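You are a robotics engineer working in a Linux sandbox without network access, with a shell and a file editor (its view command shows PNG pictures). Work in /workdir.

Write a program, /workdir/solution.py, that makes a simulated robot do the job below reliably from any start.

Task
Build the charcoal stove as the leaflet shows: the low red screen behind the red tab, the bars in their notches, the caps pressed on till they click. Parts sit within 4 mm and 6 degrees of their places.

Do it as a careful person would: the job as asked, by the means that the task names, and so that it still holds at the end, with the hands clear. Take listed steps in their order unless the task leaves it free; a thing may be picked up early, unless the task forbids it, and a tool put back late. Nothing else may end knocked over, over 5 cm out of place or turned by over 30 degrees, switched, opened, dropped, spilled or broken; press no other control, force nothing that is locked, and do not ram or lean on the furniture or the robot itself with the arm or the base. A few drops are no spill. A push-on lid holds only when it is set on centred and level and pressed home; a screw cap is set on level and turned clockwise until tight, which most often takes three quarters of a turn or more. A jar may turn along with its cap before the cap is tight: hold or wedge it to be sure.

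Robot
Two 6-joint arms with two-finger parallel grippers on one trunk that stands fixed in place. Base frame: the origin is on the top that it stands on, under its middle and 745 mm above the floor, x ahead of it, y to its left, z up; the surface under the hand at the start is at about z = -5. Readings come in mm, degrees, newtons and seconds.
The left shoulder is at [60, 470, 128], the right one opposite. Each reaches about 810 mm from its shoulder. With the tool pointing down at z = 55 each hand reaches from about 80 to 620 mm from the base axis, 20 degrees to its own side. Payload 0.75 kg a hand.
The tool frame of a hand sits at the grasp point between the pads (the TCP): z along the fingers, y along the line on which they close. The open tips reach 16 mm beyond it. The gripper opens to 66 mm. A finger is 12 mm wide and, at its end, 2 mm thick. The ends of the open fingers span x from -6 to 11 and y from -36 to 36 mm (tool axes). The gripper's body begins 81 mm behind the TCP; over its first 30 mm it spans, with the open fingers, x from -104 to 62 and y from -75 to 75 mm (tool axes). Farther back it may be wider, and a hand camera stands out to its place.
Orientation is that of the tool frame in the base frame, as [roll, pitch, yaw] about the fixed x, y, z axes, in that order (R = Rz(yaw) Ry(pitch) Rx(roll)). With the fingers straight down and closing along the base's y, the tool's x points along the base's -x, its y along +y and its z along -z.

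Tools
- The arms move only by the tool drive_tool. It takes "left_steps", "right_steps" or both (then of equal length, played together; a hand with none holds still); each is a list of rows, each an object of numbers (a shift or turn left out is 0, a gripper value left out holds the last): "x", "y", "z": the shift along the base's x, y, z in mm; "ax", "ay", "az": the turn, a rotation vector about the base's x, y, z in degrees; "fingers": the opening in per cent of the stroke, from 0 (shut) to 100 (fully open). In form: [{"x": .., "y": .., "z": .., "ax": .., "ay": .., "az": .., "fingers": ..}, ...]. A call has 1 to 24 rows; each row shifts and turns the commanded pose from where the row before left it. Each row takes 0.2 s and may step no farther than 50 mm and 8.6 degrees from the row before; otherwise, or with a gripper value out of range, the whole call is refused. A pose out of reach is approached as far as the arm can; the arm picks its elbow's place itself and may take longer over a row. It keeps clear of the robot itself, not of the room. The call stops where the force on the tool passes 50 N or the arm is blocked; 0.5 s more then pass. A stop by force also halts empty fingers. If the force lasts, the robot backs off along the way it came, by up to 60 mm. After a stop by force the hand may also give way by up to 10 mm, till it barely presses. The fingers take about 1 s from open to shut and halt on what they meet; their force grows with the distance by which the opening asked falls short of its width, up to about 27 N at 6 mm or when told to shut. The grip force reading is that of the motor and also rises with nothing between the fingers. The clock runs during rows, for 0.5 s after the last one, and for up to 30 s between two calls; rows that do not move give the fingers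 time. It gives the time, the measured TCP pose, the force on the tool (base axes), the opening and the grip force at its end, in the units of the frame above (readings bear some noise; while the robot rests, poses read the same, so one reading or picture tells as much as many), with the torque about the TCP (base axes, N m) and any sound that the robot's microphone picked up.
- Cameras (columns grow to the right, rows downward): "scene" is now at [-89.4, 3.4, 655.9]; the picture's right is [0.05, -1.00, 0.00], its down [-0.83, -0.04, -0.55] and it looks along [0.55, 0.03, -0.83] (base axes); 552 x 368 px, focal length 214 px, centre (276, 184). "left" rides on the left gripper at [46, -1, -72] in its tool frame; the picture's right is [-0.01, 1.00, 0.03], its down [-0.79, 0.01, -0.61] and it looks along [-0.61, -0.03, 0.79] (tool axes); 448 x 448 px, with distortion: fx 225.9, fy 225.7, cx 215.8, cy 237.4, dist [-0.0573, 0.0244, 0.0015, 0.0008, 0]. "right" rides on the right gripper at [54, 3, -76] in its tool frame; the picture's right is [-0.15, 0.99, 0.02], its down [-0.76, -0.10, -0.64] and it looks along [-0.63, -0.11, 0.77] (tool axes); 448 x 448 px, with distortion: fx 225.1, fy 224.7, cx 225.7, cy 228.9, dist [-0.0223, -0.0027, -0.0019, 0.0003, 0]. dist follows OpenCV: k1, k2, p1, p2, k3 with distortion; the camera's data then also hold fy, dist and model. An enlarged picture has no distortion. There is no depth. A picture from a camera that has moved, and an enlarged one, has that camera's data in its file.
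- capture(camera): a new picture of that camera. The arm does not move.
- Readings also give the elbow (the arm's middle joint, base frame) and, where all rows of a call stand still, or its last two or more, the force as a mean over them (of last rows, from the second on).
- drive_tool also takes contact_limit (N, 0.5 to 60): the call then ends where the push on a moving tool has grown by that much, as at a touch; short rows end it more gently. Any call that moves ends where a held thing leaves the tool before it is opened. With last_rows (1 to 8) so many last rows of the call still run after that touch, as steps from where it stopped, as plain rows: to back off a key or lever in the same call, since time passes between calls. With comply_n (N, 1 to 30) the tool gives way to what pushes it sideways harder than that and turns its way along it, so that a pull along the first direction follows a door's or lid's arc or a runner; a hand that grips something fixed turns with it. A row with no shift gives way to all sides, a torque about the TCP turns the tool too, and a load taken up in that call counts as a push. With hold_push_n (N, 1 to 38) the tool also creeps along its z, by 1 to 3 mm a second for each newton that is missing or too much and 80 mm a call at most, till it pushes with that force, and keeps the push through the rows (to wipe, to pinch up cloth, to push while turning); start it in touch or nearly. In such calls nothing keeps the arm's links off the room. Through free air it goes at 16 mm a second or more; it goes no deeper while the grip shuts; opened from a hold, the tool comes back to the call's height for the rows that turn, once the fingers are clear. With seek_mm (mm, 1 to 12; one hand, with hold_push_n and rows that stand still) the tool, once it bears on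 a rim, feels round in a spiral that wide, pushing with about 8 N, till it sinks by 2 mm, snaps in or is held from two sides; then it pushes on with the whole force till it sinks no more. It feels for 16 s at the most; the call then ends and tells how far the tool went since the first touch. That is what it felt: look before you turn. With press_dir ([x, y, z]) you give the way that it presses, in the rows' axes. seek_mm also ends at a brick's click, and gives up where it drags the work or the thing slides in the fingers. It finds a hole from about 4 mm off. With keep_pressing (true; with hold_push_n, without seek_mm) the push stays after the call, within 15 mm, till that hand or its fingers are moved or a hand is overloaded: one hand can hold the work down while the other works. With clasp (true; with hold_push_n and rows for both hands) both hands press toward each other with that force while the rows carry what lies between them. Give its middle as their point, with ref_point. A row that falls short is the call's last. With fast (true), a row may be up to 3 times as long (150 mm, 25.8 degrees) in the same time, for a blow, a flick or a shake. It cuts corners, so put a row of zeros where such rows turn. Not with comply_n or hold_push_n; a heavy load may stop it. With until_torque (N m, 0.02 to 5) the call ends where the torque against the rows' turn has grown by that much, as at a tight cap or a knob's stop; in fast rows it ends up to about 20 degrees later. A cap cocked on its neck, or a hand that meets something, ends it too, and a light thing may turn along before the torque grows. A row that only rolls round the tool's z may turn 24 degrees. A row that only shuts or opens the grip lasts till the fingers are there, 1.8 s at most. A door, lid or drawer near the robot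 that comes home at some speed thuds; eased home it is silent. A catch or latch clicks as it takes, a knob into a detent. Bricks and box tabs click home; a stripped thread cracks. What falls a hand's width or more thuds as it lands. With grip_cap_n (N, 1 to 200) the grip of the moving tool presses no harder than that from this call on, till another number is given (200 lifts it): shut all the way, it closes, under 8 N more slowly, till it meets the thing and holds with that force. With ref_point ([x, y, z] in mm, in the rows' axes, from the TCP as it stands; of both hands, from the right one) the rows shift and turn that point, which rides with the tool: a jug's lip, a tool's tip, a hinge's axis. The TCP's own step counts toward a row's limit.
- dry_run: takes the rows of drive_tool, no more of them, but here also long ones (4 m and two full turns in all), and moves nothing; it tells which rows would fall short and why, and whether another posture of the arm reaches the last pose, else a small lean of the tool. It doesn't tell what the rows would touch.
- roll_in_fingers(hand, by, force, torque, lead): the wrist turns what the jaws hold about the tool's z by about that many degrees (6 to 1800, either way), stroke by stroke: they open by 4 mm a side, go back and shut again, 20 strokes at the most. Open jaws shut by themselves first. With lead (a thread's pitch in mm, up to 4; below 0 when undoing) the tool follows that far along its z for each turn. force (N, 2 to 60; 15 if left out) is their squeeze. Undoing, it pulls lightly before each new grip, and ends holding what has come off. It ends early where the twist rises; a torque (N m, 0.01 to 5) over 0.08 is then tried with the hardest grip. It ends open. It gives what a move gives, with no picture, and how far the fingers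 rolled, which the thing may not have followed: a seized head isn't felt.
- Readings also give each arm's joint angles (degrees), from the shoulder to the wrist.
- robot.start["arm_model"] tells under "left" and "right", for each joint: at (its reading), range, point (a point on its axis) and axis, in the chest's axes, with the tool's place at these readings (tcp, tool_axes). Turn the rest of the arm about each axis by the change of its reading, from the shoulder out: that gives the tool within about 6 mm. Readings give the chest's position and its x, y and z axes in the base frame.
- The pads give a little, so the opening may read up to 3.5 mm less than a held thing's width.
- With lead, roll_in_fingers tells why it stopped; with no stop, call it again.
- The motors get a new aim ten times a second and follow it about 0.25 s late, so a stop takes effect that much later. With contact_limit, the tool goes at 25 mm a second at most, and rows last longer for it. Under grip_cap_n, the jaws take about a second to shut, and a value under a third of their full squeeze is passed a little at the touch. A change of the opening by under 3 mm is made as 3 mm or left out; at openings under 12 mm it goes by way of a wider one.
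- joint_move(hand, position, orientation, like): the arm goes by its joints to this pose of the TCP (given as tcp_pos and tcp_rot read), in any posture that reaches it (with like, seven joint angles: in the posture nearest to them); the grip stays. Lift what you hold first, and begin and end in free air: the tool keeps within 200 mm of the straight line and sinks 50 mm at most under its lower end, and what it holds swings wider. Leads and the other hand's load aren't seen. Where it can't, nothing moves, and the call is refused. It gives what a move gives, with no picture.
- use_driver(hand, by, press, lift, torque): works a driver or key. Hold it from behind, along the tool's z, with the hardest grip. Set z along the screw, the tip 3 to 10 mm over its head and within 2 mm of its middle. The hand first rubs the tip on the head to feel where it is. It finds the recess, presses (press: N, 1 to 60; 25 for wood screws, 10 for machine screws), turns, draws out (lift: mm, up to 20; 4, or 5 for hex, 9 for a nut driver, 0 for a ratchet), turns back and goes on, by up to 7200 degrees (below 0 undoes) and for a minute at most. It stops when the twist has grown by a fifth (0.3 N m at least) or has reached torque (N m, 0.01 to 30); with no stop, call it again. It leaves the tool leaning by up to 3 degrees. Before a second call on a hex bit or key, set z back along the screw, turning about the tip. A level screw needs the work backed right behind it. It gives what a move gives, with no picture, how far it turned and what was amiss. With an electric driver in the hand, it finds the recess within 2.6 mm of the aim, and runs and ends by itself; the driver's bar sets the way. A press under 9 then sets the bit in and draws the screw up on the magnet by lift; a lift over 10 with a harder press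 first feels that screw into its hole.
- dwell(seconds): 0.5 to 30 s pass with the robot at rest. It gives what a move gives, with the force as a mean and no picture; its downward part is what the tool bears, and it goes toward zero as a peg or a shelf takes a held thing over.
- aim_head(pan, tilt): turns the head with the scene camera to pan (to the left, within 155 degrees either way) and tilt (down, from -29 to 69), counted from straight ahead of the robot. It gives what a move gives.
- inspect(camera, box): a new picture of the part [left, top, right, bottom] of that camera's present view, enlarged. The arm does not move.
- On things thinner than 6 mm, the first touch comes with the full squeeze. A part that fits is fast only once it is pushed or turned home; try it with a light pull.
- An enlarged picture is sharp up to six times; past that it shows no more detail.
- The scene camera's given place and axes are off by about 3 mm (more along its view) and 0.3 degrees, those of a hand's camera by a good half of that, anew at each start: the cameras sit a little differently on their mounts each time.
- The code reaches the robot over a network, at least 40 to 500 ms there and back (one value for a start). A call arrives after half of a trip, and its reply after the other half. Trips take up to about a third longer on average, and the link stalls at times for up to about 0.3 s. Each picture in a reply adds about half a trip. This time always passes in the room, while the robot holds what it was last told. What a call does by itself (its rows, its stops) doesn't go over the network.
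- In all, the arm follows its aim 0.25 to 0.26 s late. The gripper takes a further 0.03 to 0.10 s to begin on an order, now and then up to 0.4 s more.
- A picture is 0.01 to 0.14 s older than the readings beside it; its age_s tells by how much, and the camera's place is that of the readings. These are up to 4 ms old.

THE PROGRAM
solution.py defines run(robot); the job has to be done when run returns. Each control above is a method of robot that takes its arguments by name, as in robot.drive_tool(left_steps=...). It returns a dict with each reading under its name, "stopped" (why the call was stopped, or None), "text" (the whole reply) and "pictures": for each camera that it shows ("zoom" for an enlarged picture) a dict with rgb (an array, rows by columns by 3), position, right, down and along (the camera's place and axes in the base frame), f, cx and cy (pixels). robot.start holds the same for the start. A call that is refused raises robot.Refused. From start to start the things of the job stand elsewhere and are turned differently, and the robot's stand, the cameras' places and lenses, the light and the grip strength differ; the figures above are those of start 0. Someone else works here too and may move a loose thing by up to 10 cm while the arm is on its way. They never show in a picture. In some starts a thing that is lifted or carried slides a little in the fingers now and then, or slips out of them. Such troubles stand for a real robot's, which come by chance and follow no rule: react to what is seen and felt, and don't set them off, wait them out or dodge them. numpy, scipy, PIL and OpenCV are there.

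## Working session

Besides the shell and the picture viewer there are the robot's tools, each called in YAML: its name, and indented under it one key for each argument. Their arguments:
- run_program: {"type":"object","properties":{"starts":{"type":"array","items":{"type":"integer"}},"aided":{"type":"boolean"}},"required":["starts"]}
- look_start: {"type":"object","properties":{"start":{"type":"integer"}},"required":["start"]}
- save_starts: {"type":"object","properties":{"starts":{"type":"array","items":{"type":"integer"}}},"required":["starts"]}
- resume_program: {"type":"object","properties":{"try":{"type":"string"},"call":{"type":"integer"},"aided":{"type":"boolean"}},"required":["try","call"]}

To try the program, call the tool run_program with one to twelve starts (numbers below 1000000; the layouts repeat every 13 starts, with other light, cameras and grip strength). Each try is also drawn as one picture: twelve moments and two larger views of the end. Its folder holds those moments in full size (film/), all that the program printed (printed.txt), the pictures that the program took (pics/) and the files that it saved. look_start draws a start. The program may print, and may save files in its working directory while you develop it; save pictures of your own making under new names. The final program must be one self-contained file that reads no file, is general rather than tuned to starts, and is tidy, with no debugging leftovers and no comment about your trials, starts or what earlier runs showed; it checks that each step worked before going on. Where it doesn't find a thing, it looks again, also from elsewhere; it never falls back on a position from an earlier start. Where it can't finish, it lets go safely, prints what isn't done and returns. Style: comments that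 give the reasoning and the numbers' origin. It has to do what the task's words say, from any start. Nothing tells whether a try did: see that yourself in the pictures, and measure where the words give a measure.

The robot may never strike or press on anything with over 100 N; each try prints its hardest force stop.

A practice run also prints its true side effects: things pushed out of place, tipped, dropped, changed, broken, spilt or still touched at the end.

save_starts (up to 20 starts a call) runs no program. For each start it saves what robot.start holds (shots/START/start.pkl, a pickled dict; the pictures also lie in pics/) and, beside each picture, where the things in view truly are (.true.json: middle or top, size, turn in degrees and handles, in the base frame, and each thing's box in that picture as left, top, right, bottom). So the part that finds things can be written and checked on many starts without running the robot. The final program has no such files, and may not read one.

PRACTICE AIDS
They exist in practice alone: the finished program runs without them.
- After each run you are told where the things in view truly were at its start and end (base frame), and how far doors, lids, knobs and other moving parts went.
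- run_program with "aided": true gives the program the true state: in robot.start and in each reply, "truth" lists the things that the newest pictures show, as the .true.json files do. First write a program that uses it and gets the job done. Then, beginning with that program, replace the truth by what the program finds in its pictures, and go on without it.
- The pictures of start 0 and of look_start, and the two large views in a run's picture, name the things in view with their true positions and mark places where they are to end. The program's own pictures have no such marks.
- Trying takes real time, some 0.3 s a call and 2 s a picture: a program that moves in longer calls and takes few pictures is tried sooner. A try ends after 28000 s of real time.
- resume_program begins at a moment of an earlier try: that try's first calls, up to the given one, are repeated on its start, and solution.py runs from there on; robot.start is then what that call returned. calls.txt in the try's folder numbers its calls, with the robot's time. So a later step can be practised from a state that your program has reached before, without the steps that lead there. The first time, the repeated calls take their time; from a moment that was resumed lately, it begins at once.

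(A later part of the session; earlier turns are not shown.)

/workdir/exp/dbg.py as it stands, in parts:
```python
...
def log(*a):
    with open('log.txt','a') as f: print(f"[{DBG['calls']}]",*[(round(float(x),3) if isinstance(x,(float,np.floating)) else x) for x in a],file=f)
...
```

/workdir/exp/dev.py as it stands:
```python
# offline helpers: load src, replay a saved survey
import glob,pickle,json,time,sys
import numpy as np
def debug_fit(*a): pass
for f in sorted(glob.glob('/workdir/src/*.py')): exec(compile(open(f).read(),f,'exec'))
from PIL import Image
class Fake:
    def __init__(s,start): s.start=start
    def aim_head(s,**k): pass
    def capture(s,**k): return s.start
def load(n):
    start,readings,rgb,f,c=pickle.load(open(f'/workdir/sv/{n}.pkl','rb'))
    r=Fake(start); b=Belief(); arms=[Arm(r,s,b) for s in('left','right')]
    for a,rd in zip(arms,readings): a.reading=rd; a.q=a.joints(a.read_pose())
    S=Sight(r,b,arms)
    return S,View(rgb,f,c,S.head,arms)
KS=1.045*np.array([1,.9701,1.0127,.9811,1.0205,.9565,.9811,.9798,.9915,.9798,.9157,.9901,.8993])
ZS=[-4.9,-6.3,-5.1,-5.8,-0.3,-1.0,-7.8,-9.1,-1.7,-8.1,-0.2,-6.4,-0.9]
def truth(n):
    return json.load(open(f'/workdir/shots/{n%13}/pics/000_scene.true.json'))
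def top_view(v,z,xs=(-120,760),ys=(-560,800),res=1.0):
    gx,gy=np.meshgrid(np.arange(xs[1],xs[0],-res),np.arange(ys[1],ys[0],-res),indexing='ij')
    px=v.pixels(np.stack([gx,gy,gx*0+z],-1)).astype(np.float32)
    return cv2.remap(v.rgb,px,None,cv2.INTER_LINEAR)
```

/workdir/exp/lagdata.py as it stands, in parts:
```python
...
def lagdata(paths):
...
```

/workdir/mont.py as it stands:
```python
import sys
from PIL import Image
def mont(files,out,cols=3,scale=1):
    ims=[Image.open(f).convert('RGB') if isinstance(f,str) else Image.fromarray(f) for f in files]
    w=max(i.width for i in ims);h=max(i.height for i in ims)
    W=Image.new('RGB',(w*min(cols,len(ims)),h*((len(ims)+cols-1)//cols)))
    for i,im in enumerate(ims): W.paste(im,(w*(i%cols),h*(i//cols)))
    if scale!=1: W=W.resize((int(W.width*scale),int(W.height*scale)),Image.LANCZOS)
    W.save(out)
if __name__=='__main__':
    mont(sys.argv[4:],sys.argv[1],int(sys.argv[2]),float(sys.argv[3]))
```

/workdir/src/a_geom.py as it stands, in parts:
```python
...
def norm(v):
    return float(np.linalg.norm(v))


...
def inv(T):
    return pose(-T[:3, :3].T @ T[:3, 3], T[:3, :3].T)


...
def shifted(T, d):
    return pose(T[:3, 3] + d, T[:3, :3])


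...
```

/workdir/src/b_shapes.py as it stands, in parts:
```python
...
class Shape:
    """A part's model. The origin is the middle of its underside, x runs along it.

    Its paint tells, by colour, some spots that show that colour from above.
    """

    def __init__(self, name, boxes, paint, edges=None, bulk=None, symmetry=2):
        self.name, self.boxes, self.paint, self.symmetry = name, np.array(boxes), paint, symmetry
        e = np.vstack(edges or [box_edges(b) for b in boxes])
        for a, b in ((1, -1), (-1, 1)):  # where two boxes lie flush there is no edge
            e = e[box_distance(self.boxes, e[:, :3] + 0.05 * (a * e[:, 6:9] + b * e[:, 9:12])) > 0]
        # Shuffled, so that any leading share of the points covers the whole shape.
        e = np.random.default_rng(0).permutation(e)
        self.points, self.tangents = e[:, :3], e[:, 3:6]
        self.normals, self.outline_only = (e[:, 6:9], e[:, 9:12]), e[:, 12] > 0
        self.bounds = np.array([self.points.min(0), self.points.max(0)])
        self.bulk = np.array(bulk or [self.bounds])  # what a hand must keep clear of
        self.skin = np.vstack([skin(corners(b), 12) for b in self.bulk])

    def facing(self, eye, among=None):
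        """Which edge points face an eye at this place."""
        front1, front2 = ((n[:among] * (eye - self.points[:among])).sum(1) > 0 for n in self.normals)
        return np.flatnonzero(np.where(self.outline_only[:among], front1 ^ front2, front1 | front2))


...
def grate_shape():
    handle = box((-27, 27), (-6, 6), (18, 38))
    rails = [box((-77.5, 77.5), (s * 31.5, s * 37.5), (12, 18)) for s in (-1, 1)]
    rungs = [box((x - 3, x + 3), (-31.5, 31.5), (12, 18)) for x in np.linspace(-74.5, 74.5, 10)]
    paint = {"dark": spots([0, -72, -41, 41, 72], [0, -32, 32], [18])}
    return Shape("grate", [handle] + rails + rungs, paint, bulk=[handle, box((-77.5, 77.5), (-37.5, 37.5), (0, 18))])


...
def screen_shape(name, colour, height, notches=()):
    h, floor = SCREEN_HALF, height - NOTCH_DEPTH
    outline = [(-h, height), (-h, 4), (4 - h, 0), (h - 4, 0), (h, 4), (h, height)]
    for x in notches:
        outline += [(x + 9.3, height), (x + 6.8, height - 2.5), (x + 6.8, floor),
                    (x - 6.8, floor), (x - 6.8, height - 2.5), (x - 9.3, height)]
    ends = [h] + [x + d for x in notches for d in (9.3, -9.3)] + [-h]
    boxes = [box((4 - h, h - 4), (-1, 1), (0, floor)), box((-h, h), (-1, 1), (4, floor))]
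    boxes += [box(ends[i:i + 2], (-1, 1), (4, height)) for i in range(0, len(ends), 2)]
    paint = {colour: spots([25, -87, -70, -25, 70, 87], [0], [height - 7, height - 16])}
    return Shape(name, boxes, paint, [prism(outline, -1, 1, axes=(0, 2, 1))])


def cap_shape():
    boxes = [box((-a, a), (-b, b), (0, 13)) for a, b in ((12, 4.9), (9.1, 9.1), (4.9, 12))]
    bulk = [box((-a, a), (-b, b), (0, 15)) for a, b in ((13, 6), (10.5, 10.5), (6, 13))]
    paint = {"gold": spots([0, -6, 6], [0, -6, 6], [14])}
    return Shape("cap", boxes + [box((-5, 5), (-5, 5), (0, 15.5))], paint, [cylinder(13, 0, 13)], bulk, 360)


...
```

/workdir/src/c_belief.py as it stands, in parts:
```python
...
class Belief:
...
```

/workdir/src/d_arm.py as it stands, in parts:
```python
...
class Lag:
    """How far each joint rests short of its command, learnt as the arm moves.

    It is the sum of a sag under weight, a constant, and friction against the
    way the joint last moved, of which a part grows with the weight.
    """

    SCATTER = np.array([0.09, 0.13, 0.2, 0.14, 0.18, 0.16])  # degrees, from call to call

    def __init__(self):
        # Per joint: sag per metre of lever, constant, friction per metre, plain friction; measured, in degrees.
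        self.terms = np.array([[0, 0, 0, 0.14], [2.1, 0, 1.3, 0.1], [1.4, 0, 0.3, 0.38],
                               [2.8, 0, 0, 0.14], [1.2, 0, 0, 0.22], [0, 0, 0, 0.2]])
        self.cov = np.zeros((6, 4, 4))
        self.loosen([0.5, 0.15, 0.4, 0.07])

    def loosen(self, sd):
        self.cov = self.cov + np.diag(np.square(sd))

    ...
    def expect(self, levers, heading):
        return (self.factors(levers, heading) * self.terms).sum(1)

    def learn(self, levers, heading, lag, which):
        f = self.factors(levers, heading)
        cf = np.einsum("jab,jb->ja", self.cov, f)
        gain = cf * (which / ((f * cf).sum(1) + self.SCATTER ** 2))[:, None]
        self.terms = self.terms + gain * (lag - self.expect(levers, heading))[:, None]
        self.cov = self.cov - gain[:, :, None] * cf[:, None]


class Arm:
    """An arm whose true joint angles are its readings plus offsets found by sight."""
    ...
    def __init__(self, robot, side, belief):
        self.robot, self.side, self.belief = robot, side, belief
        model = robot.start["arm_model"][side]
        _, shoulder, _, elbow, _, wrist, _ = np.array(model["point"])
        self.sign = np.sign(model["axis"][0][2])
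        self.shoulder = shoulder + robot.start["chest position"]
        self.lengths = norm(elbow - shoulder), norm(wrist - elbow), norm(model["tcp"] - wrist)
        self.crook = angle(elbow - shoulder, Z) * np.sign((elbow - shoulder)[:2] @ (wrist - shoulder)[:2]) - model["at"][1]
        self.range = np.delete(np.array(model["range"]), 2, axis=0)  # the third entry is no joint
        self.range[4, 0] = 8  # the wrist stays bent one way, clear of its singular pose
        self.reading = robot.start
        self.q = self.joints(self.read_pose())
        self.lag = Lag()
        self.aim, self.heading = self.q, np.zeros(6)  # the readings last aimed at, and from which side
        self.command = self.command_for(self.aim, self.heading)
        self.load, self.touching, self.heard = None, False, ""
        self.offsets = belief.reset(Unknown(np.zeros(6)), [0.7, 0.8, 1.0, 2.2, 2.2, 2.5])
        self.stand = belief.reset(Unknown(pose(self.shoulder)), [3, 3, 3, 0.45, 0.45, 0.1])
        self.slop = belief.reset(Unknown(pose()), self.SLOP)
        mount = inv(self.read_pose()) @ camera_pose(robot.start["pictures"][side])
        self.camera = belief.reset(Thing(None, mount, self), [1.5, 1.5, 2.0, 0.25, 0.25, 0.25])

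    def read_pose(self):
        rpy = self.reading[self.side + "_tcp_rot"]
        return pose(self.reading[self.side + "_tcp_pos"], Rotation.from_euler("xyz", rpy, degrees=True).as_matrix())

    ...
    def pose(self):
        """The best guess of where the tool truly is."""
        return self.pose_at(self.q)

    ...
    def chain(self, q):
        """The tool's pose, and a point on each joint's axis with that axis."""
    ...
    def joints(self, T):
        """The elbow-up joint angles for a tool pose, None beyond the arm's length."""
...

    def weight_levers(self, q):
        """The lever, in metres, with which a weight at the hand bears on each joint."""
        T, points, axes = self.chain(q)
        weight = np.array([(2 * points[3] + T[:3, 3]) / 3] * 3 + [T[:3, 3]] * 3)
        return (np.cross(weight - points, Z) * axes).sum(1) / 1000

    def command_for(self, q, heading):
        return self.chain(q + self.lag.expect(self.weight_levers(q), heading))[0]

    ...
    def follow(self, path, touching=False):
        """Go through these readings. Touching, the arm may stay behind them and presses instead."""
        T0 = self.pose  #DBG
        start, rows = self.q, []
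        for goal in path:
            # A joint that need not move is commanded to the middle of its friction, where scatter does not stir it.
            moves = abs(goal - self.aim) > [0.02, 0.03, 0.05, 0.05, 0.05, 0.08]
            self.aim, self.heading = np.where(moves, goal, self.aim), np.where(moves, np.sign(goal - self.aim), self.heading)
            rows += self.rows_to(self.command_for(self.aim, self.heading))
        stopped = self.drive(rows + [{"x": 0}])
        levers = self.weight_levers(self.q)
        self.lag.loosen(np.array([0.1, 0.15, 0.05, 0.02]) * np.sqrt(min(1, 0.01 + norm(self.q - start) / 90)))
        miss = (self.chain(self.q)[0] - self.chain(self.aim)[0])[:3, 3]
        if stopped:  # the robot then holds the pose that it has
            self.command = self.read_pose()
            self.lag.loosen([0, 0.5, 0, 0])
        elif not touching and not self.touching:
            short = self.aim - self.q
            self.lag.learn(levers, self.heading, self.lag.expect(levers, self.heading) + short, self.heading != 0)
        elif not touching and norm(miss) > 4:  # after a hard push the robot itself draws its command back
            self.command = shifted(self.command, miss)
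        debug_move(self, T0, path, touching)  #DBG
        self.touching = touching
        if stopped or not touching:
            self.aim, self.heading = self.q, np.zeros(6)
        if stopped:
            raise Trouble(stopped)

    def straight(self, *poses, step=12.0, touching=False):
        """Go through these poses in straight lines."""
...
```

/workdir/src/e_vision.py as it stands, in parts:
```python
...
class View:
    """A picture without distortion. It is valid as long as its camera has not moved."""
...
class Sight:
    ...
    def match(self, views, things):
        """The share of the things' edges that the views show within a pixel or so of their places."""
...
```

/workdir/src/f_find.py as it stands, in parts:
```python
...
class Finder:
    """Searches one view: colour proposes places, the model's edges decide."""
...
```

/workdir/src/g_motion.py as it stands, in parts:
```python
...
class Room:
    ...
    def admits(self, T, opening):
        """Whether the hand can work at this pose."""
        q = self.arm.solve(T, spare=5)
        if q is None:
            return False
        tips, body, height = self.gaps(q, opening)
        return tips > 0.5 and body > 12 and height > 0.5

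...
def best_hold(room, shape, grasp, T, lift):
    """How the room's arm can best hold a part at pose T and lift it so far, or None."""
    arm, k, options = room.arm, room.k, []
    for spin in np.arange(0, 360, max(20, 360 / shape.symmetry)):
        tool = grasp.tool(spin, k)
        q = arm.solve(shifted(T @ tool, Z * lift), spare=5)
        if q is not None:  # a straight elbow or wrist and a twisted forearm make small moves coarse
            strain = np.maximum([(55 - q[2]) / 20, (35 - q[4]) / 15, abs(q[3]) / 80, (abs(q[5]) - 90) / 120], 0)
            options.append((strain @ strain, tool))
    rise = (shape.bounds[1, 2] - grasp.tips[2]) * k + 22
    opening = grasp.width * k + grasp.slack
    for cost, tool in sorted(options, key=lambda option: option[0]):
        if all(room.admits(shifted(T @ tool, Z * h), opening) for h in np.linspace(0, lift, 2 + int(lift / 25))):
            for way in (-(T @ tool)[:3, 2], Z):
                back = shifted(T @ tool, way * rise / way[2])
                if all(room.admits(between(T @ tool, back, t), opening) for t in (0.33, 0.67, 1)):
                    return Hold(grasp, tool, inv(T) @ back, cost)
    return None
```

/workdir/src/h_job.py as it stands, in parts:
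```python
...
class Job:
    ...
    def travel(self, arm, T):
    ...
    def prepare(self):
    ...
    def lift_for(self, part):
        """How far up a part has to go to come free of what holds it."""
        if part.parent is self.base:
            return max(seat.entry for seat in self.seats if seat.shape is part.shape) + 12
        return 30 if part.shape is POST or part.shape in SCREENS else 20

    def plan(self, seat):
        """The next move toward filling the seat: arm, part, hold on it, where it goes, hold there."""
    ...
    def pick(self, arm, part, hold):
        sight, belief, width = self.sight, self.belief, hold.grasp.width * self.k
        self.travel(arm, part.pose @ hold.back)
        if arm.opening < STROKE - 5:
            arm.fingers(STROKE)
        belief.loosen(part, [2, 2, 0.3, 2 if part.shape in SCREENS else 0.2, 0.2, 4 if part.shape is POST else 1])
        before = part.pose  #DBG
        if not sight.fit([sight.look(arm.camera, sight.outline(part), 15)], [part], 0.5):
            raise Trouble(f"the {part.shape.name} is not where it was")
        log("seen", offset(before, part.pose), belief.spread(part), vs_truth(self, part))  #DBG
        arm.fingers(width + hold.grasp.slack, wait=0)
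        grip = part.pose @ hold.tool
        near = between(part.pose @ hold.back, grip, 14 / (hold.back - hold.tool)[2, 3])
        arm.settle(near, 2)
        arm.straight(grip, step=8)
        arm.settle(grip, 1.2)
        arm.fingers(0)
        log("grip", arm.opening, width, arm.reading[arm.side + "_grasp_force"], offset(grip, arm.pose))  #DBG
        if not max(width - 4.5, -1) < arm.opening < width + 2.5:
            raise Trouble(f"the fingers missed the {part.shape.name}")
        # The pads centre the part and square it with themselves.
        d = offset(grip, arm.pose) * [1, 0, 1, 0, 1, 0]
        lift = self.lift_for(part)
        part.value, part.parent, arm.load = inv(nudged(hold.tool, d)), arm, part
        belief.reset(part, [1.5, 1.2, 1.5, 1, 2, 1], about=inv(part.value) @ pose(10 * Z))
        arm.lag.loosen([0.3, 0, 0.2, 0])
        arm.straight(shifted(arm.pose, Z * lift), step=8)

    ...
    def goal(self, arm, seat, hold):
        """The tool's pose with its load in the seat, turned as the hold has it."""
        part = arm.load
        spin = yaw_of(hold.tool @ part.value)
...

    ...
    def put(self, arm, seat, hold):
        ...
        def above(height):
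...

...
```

View /workdir/m1.png

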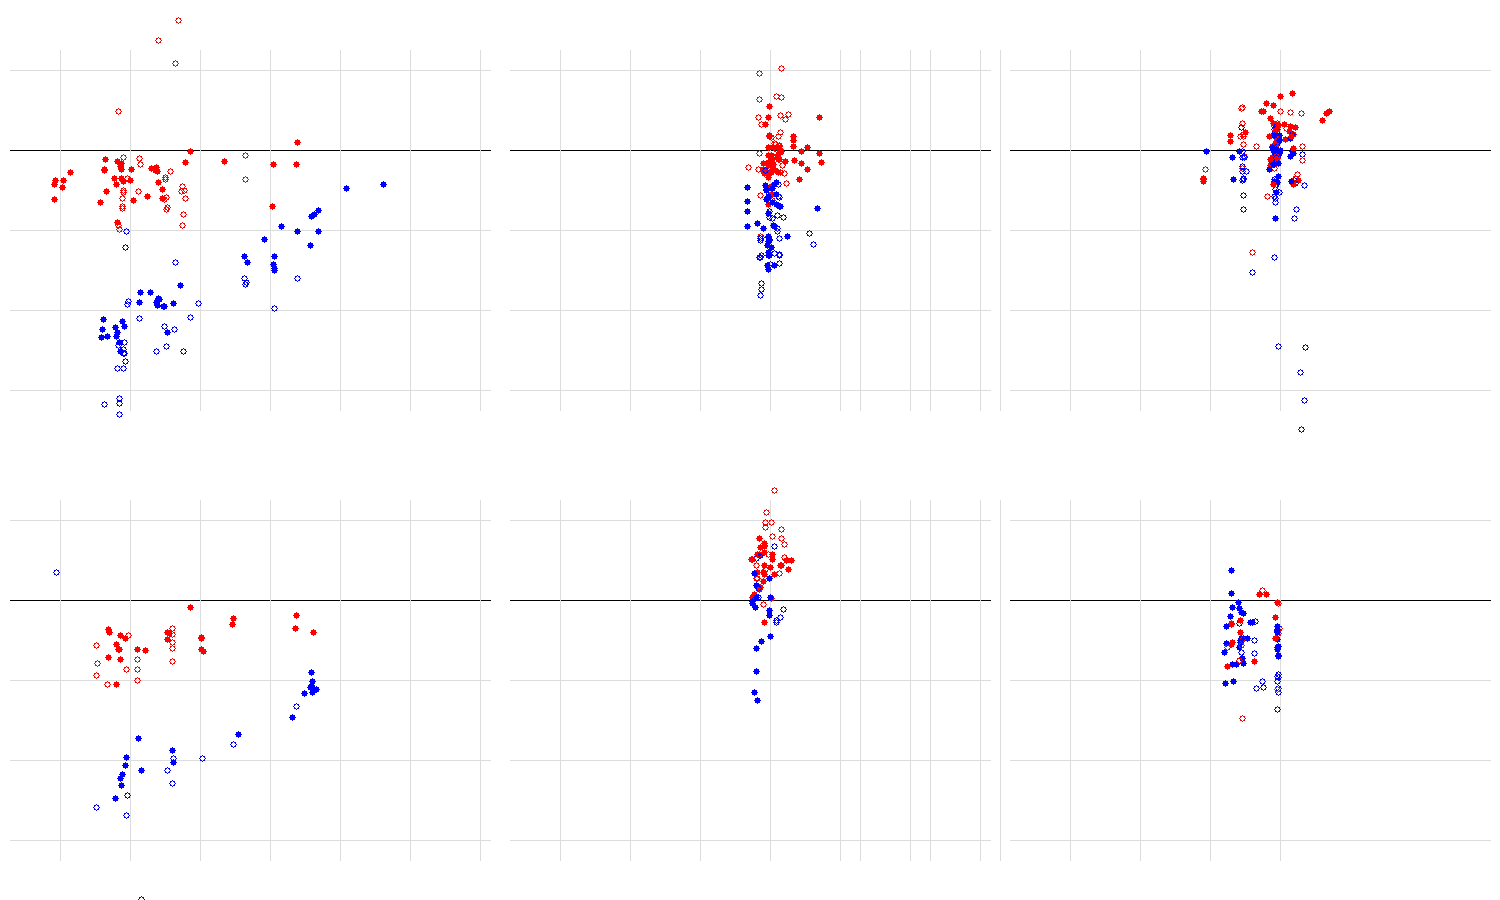

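```bash
cd /workdir && cat > solution.py <<'EOF'
import numpy as np
def run(robot):
    def show(r): print(r['left_tcp_pos'],r['left_tcp_rot'],r['left_force'],r['left_moment'],r['left_joint angles'],r['stopped'])
    show(robot.start)
    for i in range(6):
        show(robot.drive_tool(left_steps=[{'z':5}]*2+[{'z':0}]))
    robot.capture(camera='left'); robot.capture(camera='scene')
    for i in range(3):
        show(robot.drive_tool(left_steps=[{'z':5,'y':5}]*2+[{'z':0}]))
EOF
python3 - <<'EOF'
import pickle
f=open('/workdir/runs/020_start0/record.pkl','rb'); L=[]
while True:
    try: n,k,r=pickle.load(f); L=(L+[(n,k,r)])[-3:]
    except EOFError: break
for n,k,r in L[:2]: print([{a:round(b,1) for a,b in x.items()} for x in k['left_steps']],r['time_s'],r['text'].split('head pan')[1])
EOF
```

```text
[{'fingers': 0.0}, {'x': 0}] 802.1 , tilt: [11.9, 58.0]
[{'x': -1.1, 'y': 0.9, 'z': 42.7, 'ax': -2.9, 'ay': -0.4, 'az': 0.1}, {'x': 1.2, 'y': 1.3, 'z': 6.9, 'ax': -0.0, 'ay': -0.2, 'az': -0.0}, {'x': -0.1, 'y': 1.3, 'z': 6.9, 'ax': -0.0, 'ay': -0.2, 'az': -0.1}, {'x': 0}] 803.6 , tilt: [11.9, 58.0]
```

resume_program:
  try: "020_start0"
  call: 473

```text
start 0: the program ran to its end; ended at 813 s after 11 calls; force stops 0; side effects: stove bar is still touched; picture: runs/021_start0/film.png
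truly, at the start (base frame, mm): coal grate middle [310.0, 311.0, 15.0], turned 82.0 degrees; coal grate middle [321.0, 451.0, 15.0], turned 56.0 degrees; low screen middle [478.0, 376.0, 34.0], turned 86.0 degrees; notched screen middle [516.0, 374.0, 57.0], turned -94.0 degrees; notched screen middle [600.0, 367.0, 57.0], turned -94.0 degrees; tall screen middle [558.0, 370.0, 57.0], turned -94.0 degrees; grooved post middle [388.0, -165.0, 72.0], turned 81.0 degrees; grooved post middle [377.0, -229.0, 72.0], turned 81.0 degrees; grooved post middle [367.0, -293.0, 72.0], turned 81.0 degrees; grooved post middle [357.0, -357.0, 72.0], turned -6.0 degrees; pot bar middle [127.0, -221.0, 20.0], turned 81.0 degrees; pot bar middle [170.0, -224.0, 20.0], turned 76.0 degrees; pot bar middle [225.0, -231.0, 20.0], turned 80.0 degrees; post cap middle [313.0, -172.0, 14.0], turned -133.0 degrees; post cap middle [295.0, -235.0, 14.0], turned -114.0 degrees; post cap middle [297.0, -282.0, 14.0], turned 138.0 degrees
truly, at the end (base frame, mm): coal grate middle [354.0, 127.0, 34.0], turned 88.0 degrees; coal grate middle [349.0, 40.0, 34.0], turned 88.0 degrees; notched screen middle [347.0, -21.0, 87.0], turned 178.0 degrees; notched screen middle [356.0, 188.0, 87.0], turned 178.0 degrees; tall screen middle [510.0, 51.0, 20.0], turned 91.0 degrees; grooved post middle [460.0, 184.0, 81.0], turned -2.0 degrees; grooved post middle [251.0, 192.0, 81.0], turned 88.0 degrees; grooved post middle [452.0, -24.0, 81.0], turned 89.0 degrees; pot bar middle [126.0, -193.0, 85.0], turned 81.0 degrees; pot bar middle [170.0, -224.0, 20.0], turned 76.0 degrees; pot bar middle [225.0, -231.0, 20.0], turned 80.0 degrees; post cap middle [295.0, -235.0, 14.0], turned -114.0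 degrees; post cap middle [297.0, -282.0, 14.0], turned 138.0 degrees; post cap middle [257.0, -290.0, 14.0], turned -171.0 degrees; stove parts board middle [251.0, -241.0, 8.0], turned -99.0 degrees; mozzarella piece middle [218.0, -450.0, 10.0], turned 87.0 degrees
[123.1, -214.3, 39.5] [179.9, 38.0, 80.0] [-4.2, 19.2, 1.2] [-0.19, -0.01, 0.11] [81.5, 53.3, 0.0, 48.8, 16.5, 42.7, -27.0] None
[123.2, -213.0, 41.0] [-180.0, 37.2, 79.9] [-3.2, 18.1, -2.8] [-0.31, 0.0, 0.1] [81.5, 53.3, 0.0, 48.1, 16.0, 44.0, -26.7] None
[123.2, -212.5, 45.3] [-179.8, 36.7, 80.1] [-2.4, 15.2, -5.2] [-0.28, 0.03, 0.12] [81.5, 53.3, 0.0, 47.1, 15.6, 45.5, -26.1] None
[123.2, -212.6, 51.5] [-179.7, 36.4, 80.1] [-2.1, 10.6, -5.3] [-0.27, -0.01, 0.1] [81.5, 53.3, 0.0, 45.9, 15.2, 47.0, -25.6] None
[123.6, -212.9, 58.2] [-179.6, 36.2, 80.1] [-1.4, 9.1, -6.7] [-0.24, 0.04, 0.09] [81.5, 53.2, 0.0, 44.5, 14.8, 48.6, -25.0] None
[123.6, -212.4, 64.3] [-179.5, 35.8, 80.2] [-1.4, 3.9, -8.3] [-0.27, 0.04, 0.08] [81.5, 53.2, 0.0, 43.3, 14.5, 50.2, -24.5] None
[124.0, -212.9, 73.3] [-179.4, 35.8, 80.3] [-0.4, 3.7, -8.5] [-0.27, 0.03, 0.06] [81.4, 53.1, 0.0, 41.7, 14.2, 51.9, -23.9] None
[122.6, -204.5, 82.2] [-179.5, 35.6, 80.2] [4.0, -27.6, -4.2] [0.34, -0.04, -0.05] [81.4, 50.0, 0.0, 45.8, 14.3, 51.0, -24.2] None
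[123.4, -195.1, 94.1] [-179.5, 35.7, 80.2] [4.5, -27.3, -2.7] [0.29, -0.01, -0.06] [81.2, 46.7, 0.0, 49.9, 14.6, 50.2, -24.8] None
[123.5, -185.8, 104.5] [-179.5, 35.7, 80.1] [4.4, -26.3, -3.2] [0.35, -0.04, -0.13] [81.1, 43.7, 0.0, 53.4, 14.9, 49.8, -25.3] None
```

```bash
cd /workdir
cat > /tmp/d.py <<'EOF'
exec(open('/workdir/exp/lagdata.py').read())
import re
np.set_printoptions(precision=2,suppress=True,linewidth=200)
D=pickle.load(open('/tmp/D.pkl','rb'))
st=pickle.load(open('/workdir/runs/016_start0/record.pkl','rb'))[2]; arms={s:Arm(Fake(st),s,Belief()) for s in D}
free=set(); 
for p,(a,b) in (('016',(0,63)),('020',(64,473))):
    for l in open(f'/workdir/runs/{p}_start0/log.txt'):
        m=re.match(r'\[(\d+)\] +mv [lr] ',l)
        if m and a<=int(m[1])<=b: free.add(int(m[1]))
for s in D:
    a=arms[s]
    for j in range(6):
        A=[];y=[];sz=[]
        for x in D[s]:
            if x['i'] not in free: continue
            dq=(x['q']-x['q0'])[j]; dc=[q[j]-p[j] for p,q in zip(x['qs'],x['qs'][1:]) if p is not None and q is not None and abs(q[j]-p[j])>1e-6]
            if abs(dq)<.15 or not dc or np.sign(sum(dc[-3:]))!=np.sign(dq): continue
            h=np.sign(dq); T,P,ax=a.chain(x['q']); tl=(np.cross(T[:3,3]-P,Z)*ax).sum(1)[j]/1000; l=x['lev'][j]
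            kind=[(x['gf']>15)*(lo<x['w']<hi) for lo,hi in ((8,15),(15,25),(0,5))]
            A.append([l,1,h*abs(l),h]+[k*tl for k in kind]+[k*abs(tl)*h for k in kind]); y.append((x['qs'][-1]-x['q'])[j]); sz.append(abs(dq))
        A,y,sz=np.array(A),np.array(y),np.array(sz); w=np.ones(len(y)); reg=np.diag([.05,.3,.2,.05]+[.15]*6)
        for _ in range(10):
            co=np.linalg.lstsq(np.vstack([A*w[:,None],reg]),np.r_[y*w,np.zeros(10)],rcond=None)[0]; r=y-A@co; w=1/np.sqrt(1+(r/.3)**2)
        print(s[0],j+1,len(y),co,'sd %.2f'%r.std(),'ac %.2f'%np.corrcoef(r[1:],r[:-1])[0,1],'h*r by size',np.array([(r*A[:,3])[(sz>lo)&(sz<hi)].mean() for lo,hi in ((0,.5),(.5,1.5),(1.5,6),(6,999))]))
EOF
python3 /tmp/d.py 2>/dev/null
```

```text
l 1 54 [0.   0.01 0.   0.09 0.   0.   0.   0.   0.   0.  ] sd 0.11 ac 0.12 h*r by size [-0.02  0.02 -0.03  0.02]
l 2 112 [2.59 0.05 1.78 0.01 1.42 0.45 0.6  0.5  0.09 0.14] sd 0.20 ac 0.28 h*r by size [-0.07  0.04  0.01 -0.02]
l 3 118 [ 1.64  0.04 -0.26  0.38  0.84  0.4   0.56  0.76  0.51  0.28] sd 0.29 ac 0.40 h*r by size [-0.05  0.03  0.04  0.07]
l 4 53 [ 2.55  0.06  0.19  0.02 -0.01 -0.03 -0.65  0.02  0.01 -0.17] sd 0.16 ac 0.18 h*r by size [-0.01 -0.08 -0.02  0.03]
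l 5 114 [ 1.97  0.04 -0.39  0.12  0.06  0.01 -0.89  0.1  -0.01  0.69] sd 0.27 ac 0.31 h*r by size [-0.06 -0.01  0.1  -0.07]
l 6 92 [-0.    0.13  0.    0.09 -0.    0.    0.   -0.    0.    0.  ] sd 0.24 ac 0.34 h*r by size [ 0.04 -0.04 -0.1   0.04]
r 1 36 [ 0.   -0.02  0.    0.15  0.    0.    0.    0.    0.    0.  ] sd 0.16 ac 0.22 h*r by size [-0.07  0.02 -0.01  0.05]
r 2 44 [ 2.41 -0.1   1.2   0.15  0.    0.6   0.91 -0.    0.08  0.22] sd 0.13 ac -0.07 h*r by size [-0.04 -0.    0.    0.06]
r 3 47 [-0.33  0.05 -0.3   0.39 -0.   -0.02 -0.37 -0.    0.1  -0.06] sd 0.31 ac 0.34 h*r by size [ 0.06 -0.01  0.01  0.  ]
r 4 34 [3.68 0.05 0.18 0.18 0.   0.81 0.03 0.   0.3  0.19] sd 0.27 ac 0.41 h*r by size [ 0.07 -0.24 -0.05 -0.12]
r 5 48 [ 0.66 -0.43 -0.95  0.1   0.    0.21  0.58  0.   -0.67  0.01] sd 0.29 ac 0.32 h*r by size [ 0.04  0.02 -0.    0.01]
r 6 38 [-0.   -0.02  0.    0.18  0.   -0.   -0.    0.    0.   -0.  ] sd 0.29 ac 0.35 h*r by size [-0.11 -0.12  0.07  0.03]
```

```bash
cd /workdir && python3 mont.py m1.png 1 1 runs/020_start0/dbg/{067,085,093}.jpg
```

```text
(no output)
```

View /workdir/m1.png

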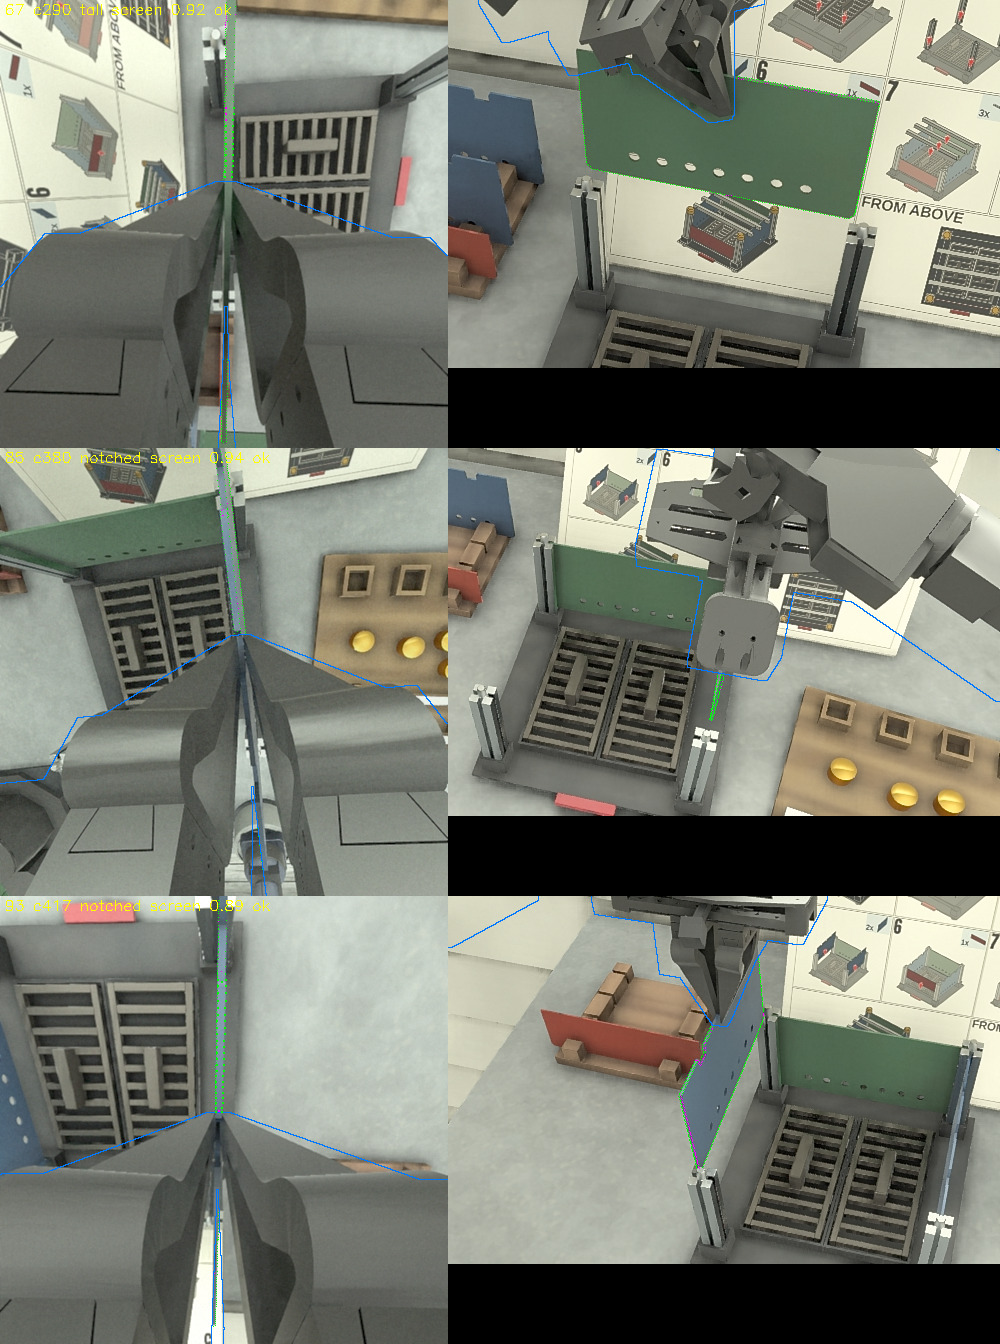

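```bash
cd /workdir && python3 - <<'EOF'
p='src/d_arm.py'; s=open(p).read()
old=s[s.index('    SCATTER = '):s.index('    def loosen(self, sd):')]
s=s.replace(old,'''    SCATTER = np.array([0.1, 0.15, 0.23, 0.16, 0.22, 0.2])  # degrees, from call to call

    def __init__(self):
        # Per joint: sag per metre of lever, constant, friction per metre, plain friction; measured, in degrees.
        self.terms = np.array([[0, 0, 0, 0.12], [2.5, 0, 1.5, 0.08], [1.4, 0, 0.2, 0.28],
                               [2.8, 0, 0, 0.1], [1.8, 0, 0, 0.13], [0, 0, 0, 0.13]])
        self.cov = np.zeros((6, 4, 4))
        self.loosen([0.35, 0.2, 0.25, 0.04])

''')
s=s.replace('''        gain = cf * (which / ((f * cf).sum(1) + self.SCATTER ** 2))[:, None]
        self.terms = self.terms + gain * (lag - self.expect(levers, heading))[:, None]
''','''        sd = np.sqrt((f * cf).sum(1) + self.SCATTER ** 2)
        gain = cf * (which / sd ** 2)[:, None]
        self.terms = self.terms + gain * (lag - self.expect(levers, heading)).clip(-2 * sd, 2 * sd)[:, None]
''')
old=s[s.index('        """The lever, in metres'):s.index('    def command_for')]
s=s.replace(old,'''        """The lever, in metres, with which the hand's weight bears on each joint; a load adds its share."""
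        T, points, axes = self.chain(q)
        weight = np.array([(2 * points[3] + T[:3, 3]) / 3] * 3 + [T[:3, 3]] * 3)
        heft = self.load.shape.heft if self.load else 0
        return (np.cross(weight - points + heft * (T[:3, 3] - points), Z) * axes).sum(1) / 1000

''')
old=s[s.index('        self.lag.loosen(np.array([0.1'):s.index('        debug_move(')]
s=s.replace(old,'''        self.lag.loosen([0, 0.2 * np.sqrt(min(1, 0.03 + norm(self.q - start) / 60)), 0, 0])
        if stopped:  # the robot then holds the pose that it has
            self.command = self.read_pose()
        elif not touching and not self.touching:
            short = self.aim - self.q
            self.lag.learn(levers, self.heading, self.lag.expect(levers, self.heading) + short, self.heading != 0)
''')
open(p,'w').write(s)
p='src/b_shapes.py'; s=open(p).read()
s=s.replace('''from above.
    """''','''from above.
    Its heft is its weight as a share of a hand's, as the arms' sag shows it.
    """''').replace('bulk=None, symmetry=2):','bulk=None, symmetry=2, heft=0.25):').replace('''        self.name, self.boxes, self.paint, self.symmetry = name, np.array(boxes), paint, symmetry
''','''        self.name, self.boxes, self.paint, self.symmetry, self.heft = name, np.array(boxes), paint, symmetry, heft
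''').replace('(-37.5, 37.5), (0, 18))])','(-37.5, 37.5), (0, 18))], heft=0.45)').replace('bulk, 360)','bulk, 360, heft=0)').replace('axes=(0, 2, 1))])','axes=(0, 2, 1))], heft=height / 330)')
open(p,'w').write(s)
p='src/h_job.py'; s=open(p).read()
s=s.replace('arm.lag.loosen([0.3, 0, 0.2, 0])\n        arm.straight(shifted(arm.pose, Z * lift), step=8)','arm.straight(shifted(arm.pose, Z * lift), step=8, touching=True)').replace('        arm.lag.loosen([0.3, 0, 0.2, 0])\n','')
open(p,'w').write(s)
p='src/g_motion.py'; s=open(p).read()
s=s.replace('''        if q is None:
            return False
''','''        if q is None or q[2] < 42 or self.arm.outreach(q) > 575:  # stretched farther, friction reads as a force near the limit
            return False
''').replace('np.maximum([(55 - q[2]) / 20, ','np.maximum([(arm.outreach(q) - 490) / 45, (60 - q[2]) / 20, ')
open(p,'w').write(s)
p='src/d_arm.py'; s=open(p).read()
s=s.replace('''    def weight_levers(self, q):''','''    def outreach(self, q):
        """How far out from the shoulder the hand's weight is."""
        T, points, _ = self.chain(q)
        return norm(((2 * points[3] + T[:3, 3]) / 3 - self.shoulder)[:2])

    def weight_levers(self, q):''')
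open(p,'w').write(s)
EOF
cat > exp/plan_test.py <<'EOF'
exec(open('/workdir/exp/dev.py').read())
def log(*a): pass
def debug_move(*a): pass
def job_for(n):
    import os
    start,readings,rgb,f,c=pickle.load(open(f'/workdir/sv/{n}.pkl','rb'))
    job=Job(Fake(start))
    for a,rd in zip(job.arms,readings): a.reading=dict(rd); a.q=a.aim=a.joints(a.read_pose())
    v=View(rgb,f,c,job.sight.head,job.arms)
    job.survey=lambda:Finder(job.sight,v,job.table); job.calibrate=lambda *a:None; job.sight.look=lambda *a:v
    job.prepare()
    for a in job.arms:
        def follow(path,touching=False,a=a): a.q=a.aim=path[-1]; a.rows=len(path)
        def fingers(o,wait=1,a=a): a.reading[a.side+'_grip_width']=o
        a.follow,a.fingers=follow,fingers
    return job
def pretend(job,seat,arm,part,h0,goal,h1):
    k=job.k
    job.travel(arm,part.pose@h0.back); arm.fingers(h0.grasp.width*k); arm.straight(part.pose@h0.tool); lift=job.lift_for(part)
    part.value,part.parent,arm.load=inv(h0.tool),arm,part; arm.straight(shifted(arm.pose,Z*lift))
    G=job.goal(arm,goal,h1); job.travel(arm,shifted(G,Z*(goal.entry+18))); rows=arm.rows; arm.straight(G); o=arm.outreach(arm.q)
    part.value,part.parent,arm.load=inv(goal.parent.pose)@part.pose,goal.parent,None
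    arm.fingers(h0.grasp.width*k+h0.grasp.slack); arm.straight(goal.pose@h1.back); goal.part=part
    return f"{part.shape.name[0]}{'' if goal is seat else '*'}:{arm.side[0].upper()}{h1.grasp.tilt}/{rows}"+(f'!{o:.0f}' if o>520 else '')
if __name__=='__main__':
  for n in map(int,sys.argv[1:]):
    job=job_for(n); out=[]; t=time.time()
    try:
        for seat in job.seats:
            for i in range(4):
                if seat.part: break
                out.append(pretend(job,seat,*job.plan(seat)))
    except Trouble as e: out.append(f'TROUBLE {seat.name}: {e}')
    print(n,f'{time.time()-t:.0f}s',' '.join(out),flush=True)
EOF
(python3 exp/plan_test.py 0 1 2 3 4 5 6 > /tmp/p1.txt 2>&1 &  python3 exp/plan_test.py 7 8 9 10 11 12 > /tmp/p2.txt 2>&1; wait; cat /tmp/p1.txt /tmp/p2.txt)
```

```text
Traceback (most recent call last):
  File "/workdir/exp/plan_test.py", line 27, in <module>
    job=job_for(n); out=[]; t=time.time()
  File "/workdir/exp/plan_test.py", line 7, in job_for
    job=Job(Fake(start))
  File "/workdir/src/h_job.py", line 22, in __init__
    self.arms = [Arm(robot, side, self.belief) for side in ("left", "right")]
                 ~~~^^^^^^^^^^^^^^^^^^^^^^^^^^
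  File "/workdir/src/d_arm.py", line 94, in __init__
    self.command = self.command_for(self.aim, self.heading)
                   ~~~~~~~~~~~~~~~~^^^^^^^^^^^^^^^^^^^^^^^^
  File "/workdir/src/d_arm.py", line 202, in command_for
    return self.chain(q + self.lag.expect(self.weight_levers(q), heading))[0]
                                          ~~~~~~~~~~~~~~~~~~^^^
  File "/workdir/src/d_arm.py", line 198, in weight_levers
    heft = self.load.shape.heft if self.load else 0
                                   ^^^^^^^^^
AttributeError: 'Arm' object has no attribute 'load'
Traceback (most recent call last):
  File "/workdir/exp/plan_test.py", line 27, in <module>
    job=job_for(n); out=[]; t=time.time()
  File "/workdir/exp/plan_test.py", line 7, in job_for
    job=Job(Fake(start))
  File "/workdir/src/h_job.py", line 22, in __init__
    self.arms = [Arm(robot, side, self.belief) for side in ("left", "right")]
                 ~~~^^^^^^^^^^^^^^^^^^^^^^^^^^
  File "/workdir/src/d_arm.py", line 94, in __init__
    self.command = self.command_for(self.aim, self.heading)
                   ~~~~~~~~~~~~~~~~^^^^^^^^^^^^^^^^^^^^^^^^
  File "/workdir/src/d_arm.py", line 202, in command_for
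    return self.chain(q + self.lag.expect(self.weight_levers(q), heading))[0]
                                          ~~~~~~~~~~~~~~~~~~^^^
  File "/workdir/src/d_arm.py", line 198, in weight_levers
    heft = self.load.shape.heft if self.load else 0
                                   ^^^^^^^^^
AttributeError: 'Arm' object has no attribute 'load'
```

```bash
cd /workdir && python3 - <<'EOF'
p='src/d_arm.py'; s=open(p).read()
l='        self.load, self.touching, self.heard = None, False, ""\n'
s=s.replace(l,'').replace('        self.lag = Lag()\n',l+'        self.lag = Lag()\n')
open(p,'w').write(s)
EOF
cat > pt.sh <<'EOF'
export OMP_NUM_THREADS=1 OPENBLAS_NUM_THREADS=1
cd /workdir; (python3 exp/plan_test.py 0 1 2 3 4 5 6 > /tmp/p1.txt 2>&1 &  python3 exp/plan_test.py 7 8 9 10 11 12 > /tmp/p2.txt 2>&1; wait; tail -n 7 /tmp/p1.txt /tmp/p2.txt)
EOF
bash pt.sh
```

```text
==> /tmp/p1.txt <==
0 18s g:L-12/19 g:L0/20 p*:R0/19 p:L0/15 p:R-24/24!539 p*:R0/15 p:L0/14 p:R0/12 t:L24/16 n*:L12/22 n:R24/27 n:L12/17 l:L0/19 b:R36/22!550 b:R36/22!540 b:R36/22 c*:R0/16 c:L0/21 c:R-24/21!525 c*:R0/18 c:L0/17 c:R0/22
1 6s g:L-12/25 g:L24/19 p*:R0/12 p:L0/15 p:R-33/25!554 p*:R0/14 p:L0/14 p:R0/17 t:L24/18 TROUBLE right notched screen: no notched screen is within reach
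2 17s g:L0/26 g:L0/14 p*:R-12/15 p:L0/17 p:L-24/14 p*:R-24/16 p:L0/19 p*:R-33/18 p:L0/13 t:L12/26 n:L0/25 n:L12/18 l:L0/20 b:L-12/17 b:L-24/18 b:L-24/21 c:L-24/20 c:L-33/12 c*:R0/13 c:L0/20 c*:R-12/12 c:L0/16
3 9s g:L0/27 g:L0/14 p*:R0/17 p:L0/15 p*:R0/18 p:L-33/16!550 p*:R-12/15 p:L0/15 p:R-24/15 t:L24/27 TROUBLE right notched screen: no notched screen is within reach
4 8s g:L0/27 g:L0/14 p:L-24/19 p*:R-24/17!531 p:L-12/20 p*:R-24/16!531 p:L0/18 p*:R-33/14 p:L0/9 t:L12/27 n:L0/21 n:L24/18 TROUBLE front low screen: no low screen is within reach
5 7s g:L-12/19 g:L0/18 p*:R-12/16 p:L0/15 p:R-33/19!571 p*:R-12/15 p:L0/14 p:R-24/15 t:L24/15 TROUBLE right notched screen: no notched screen is within reach
6 18s g:L0/18 g:L0/19 p*:R-12/17!525 p:L0/17 p*:R-12/16!525 p:L-24/20!544 p*:R-12/14!525 p:L0/15 p:R-24/11!521 t:L24/26 n:L12/18 n:L24/17 l:L0/21 b:L-24/17 b:L-24/16 b:L-36/17 c*:R-24/12 c:L0/21 c:L-33/11 c*:R-24/16 c:L0/17 c:R-24/20

==> /tmp/p2.txt <==
7 16s g:L0/28 g:L0/19 p*:R0/21 p:L-12/16 p:R-33/21!546 p*:R0/15 p:L-12/15 p:R0/13 t:L12/20 n*:L12/22 n:R24/27 n:L12/18 l:L0/24 b:R36/26!565 b:R36/25!542 b:R-24/25!529 c*:R0/15 c:L-12/20 c:R-33/18!527 c*:R0/13 c:L-12/18 c:R0/19
8 6s g:L-12/17 g:L0/19 p*:R0/19 p:L0/15 p:R-33/16!569 p*:R0/15 p:L0/14 p:R0/13 t:L24/16 TROUBLE right notched screen: no notched screen is within reach
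9 5s g:L24/21!543 g:L0/25 p*:R0/21 p:L-12/15 p:R-24/20!523 p*:R0/16 p:L0/12 p:R0/13 TROUBLE back tall screen: no tall screen is within reach
10 11s g:L0/24 g:L0/16 p*:R0/16 p:L0/16 p*:R0/16 p:L-24/15 p*:R-12/15 p:L0/16 p:R-33/15 t:L12/18 n:L12/18 n:L12/15 l:L0/21 b:L-36/18 b:L-36/19 TROUBLE front bar: no bar is within reach
11 18s g:L-12/20 g:L0/16 p*:R0/16 p:L0/15 p:R-33/22!545 p*:R0/15 p:L0/14 p:R-12/13 t:L24/17 n*:L12/20 n:R24/27 n:L12/19 l:L0/18 b:R36/26!557 b:R-36/24!546 b:R-36/24!521 c*:R0/14 c:L0/16 c:R-33/19 c*:R0/17 c:L0/15 c:R0/18
12 21s g:L-12/19 g:L0/22 p*:R0/16 p:L-12/15 p*:R0/15 p:L-33/17!574 p*:R0/14 p:L0/15 p:R-12/11 t:L36/16!527 n:L36/29 n:L12/19 l:L0/22 b:L-36/16 b:R-36/24!561 b:R-36/24!541 c*:R0/16 c:L-12/17 c:R-33/17!540 c*:R0/14 c:L0/14 c:R-12/17
```

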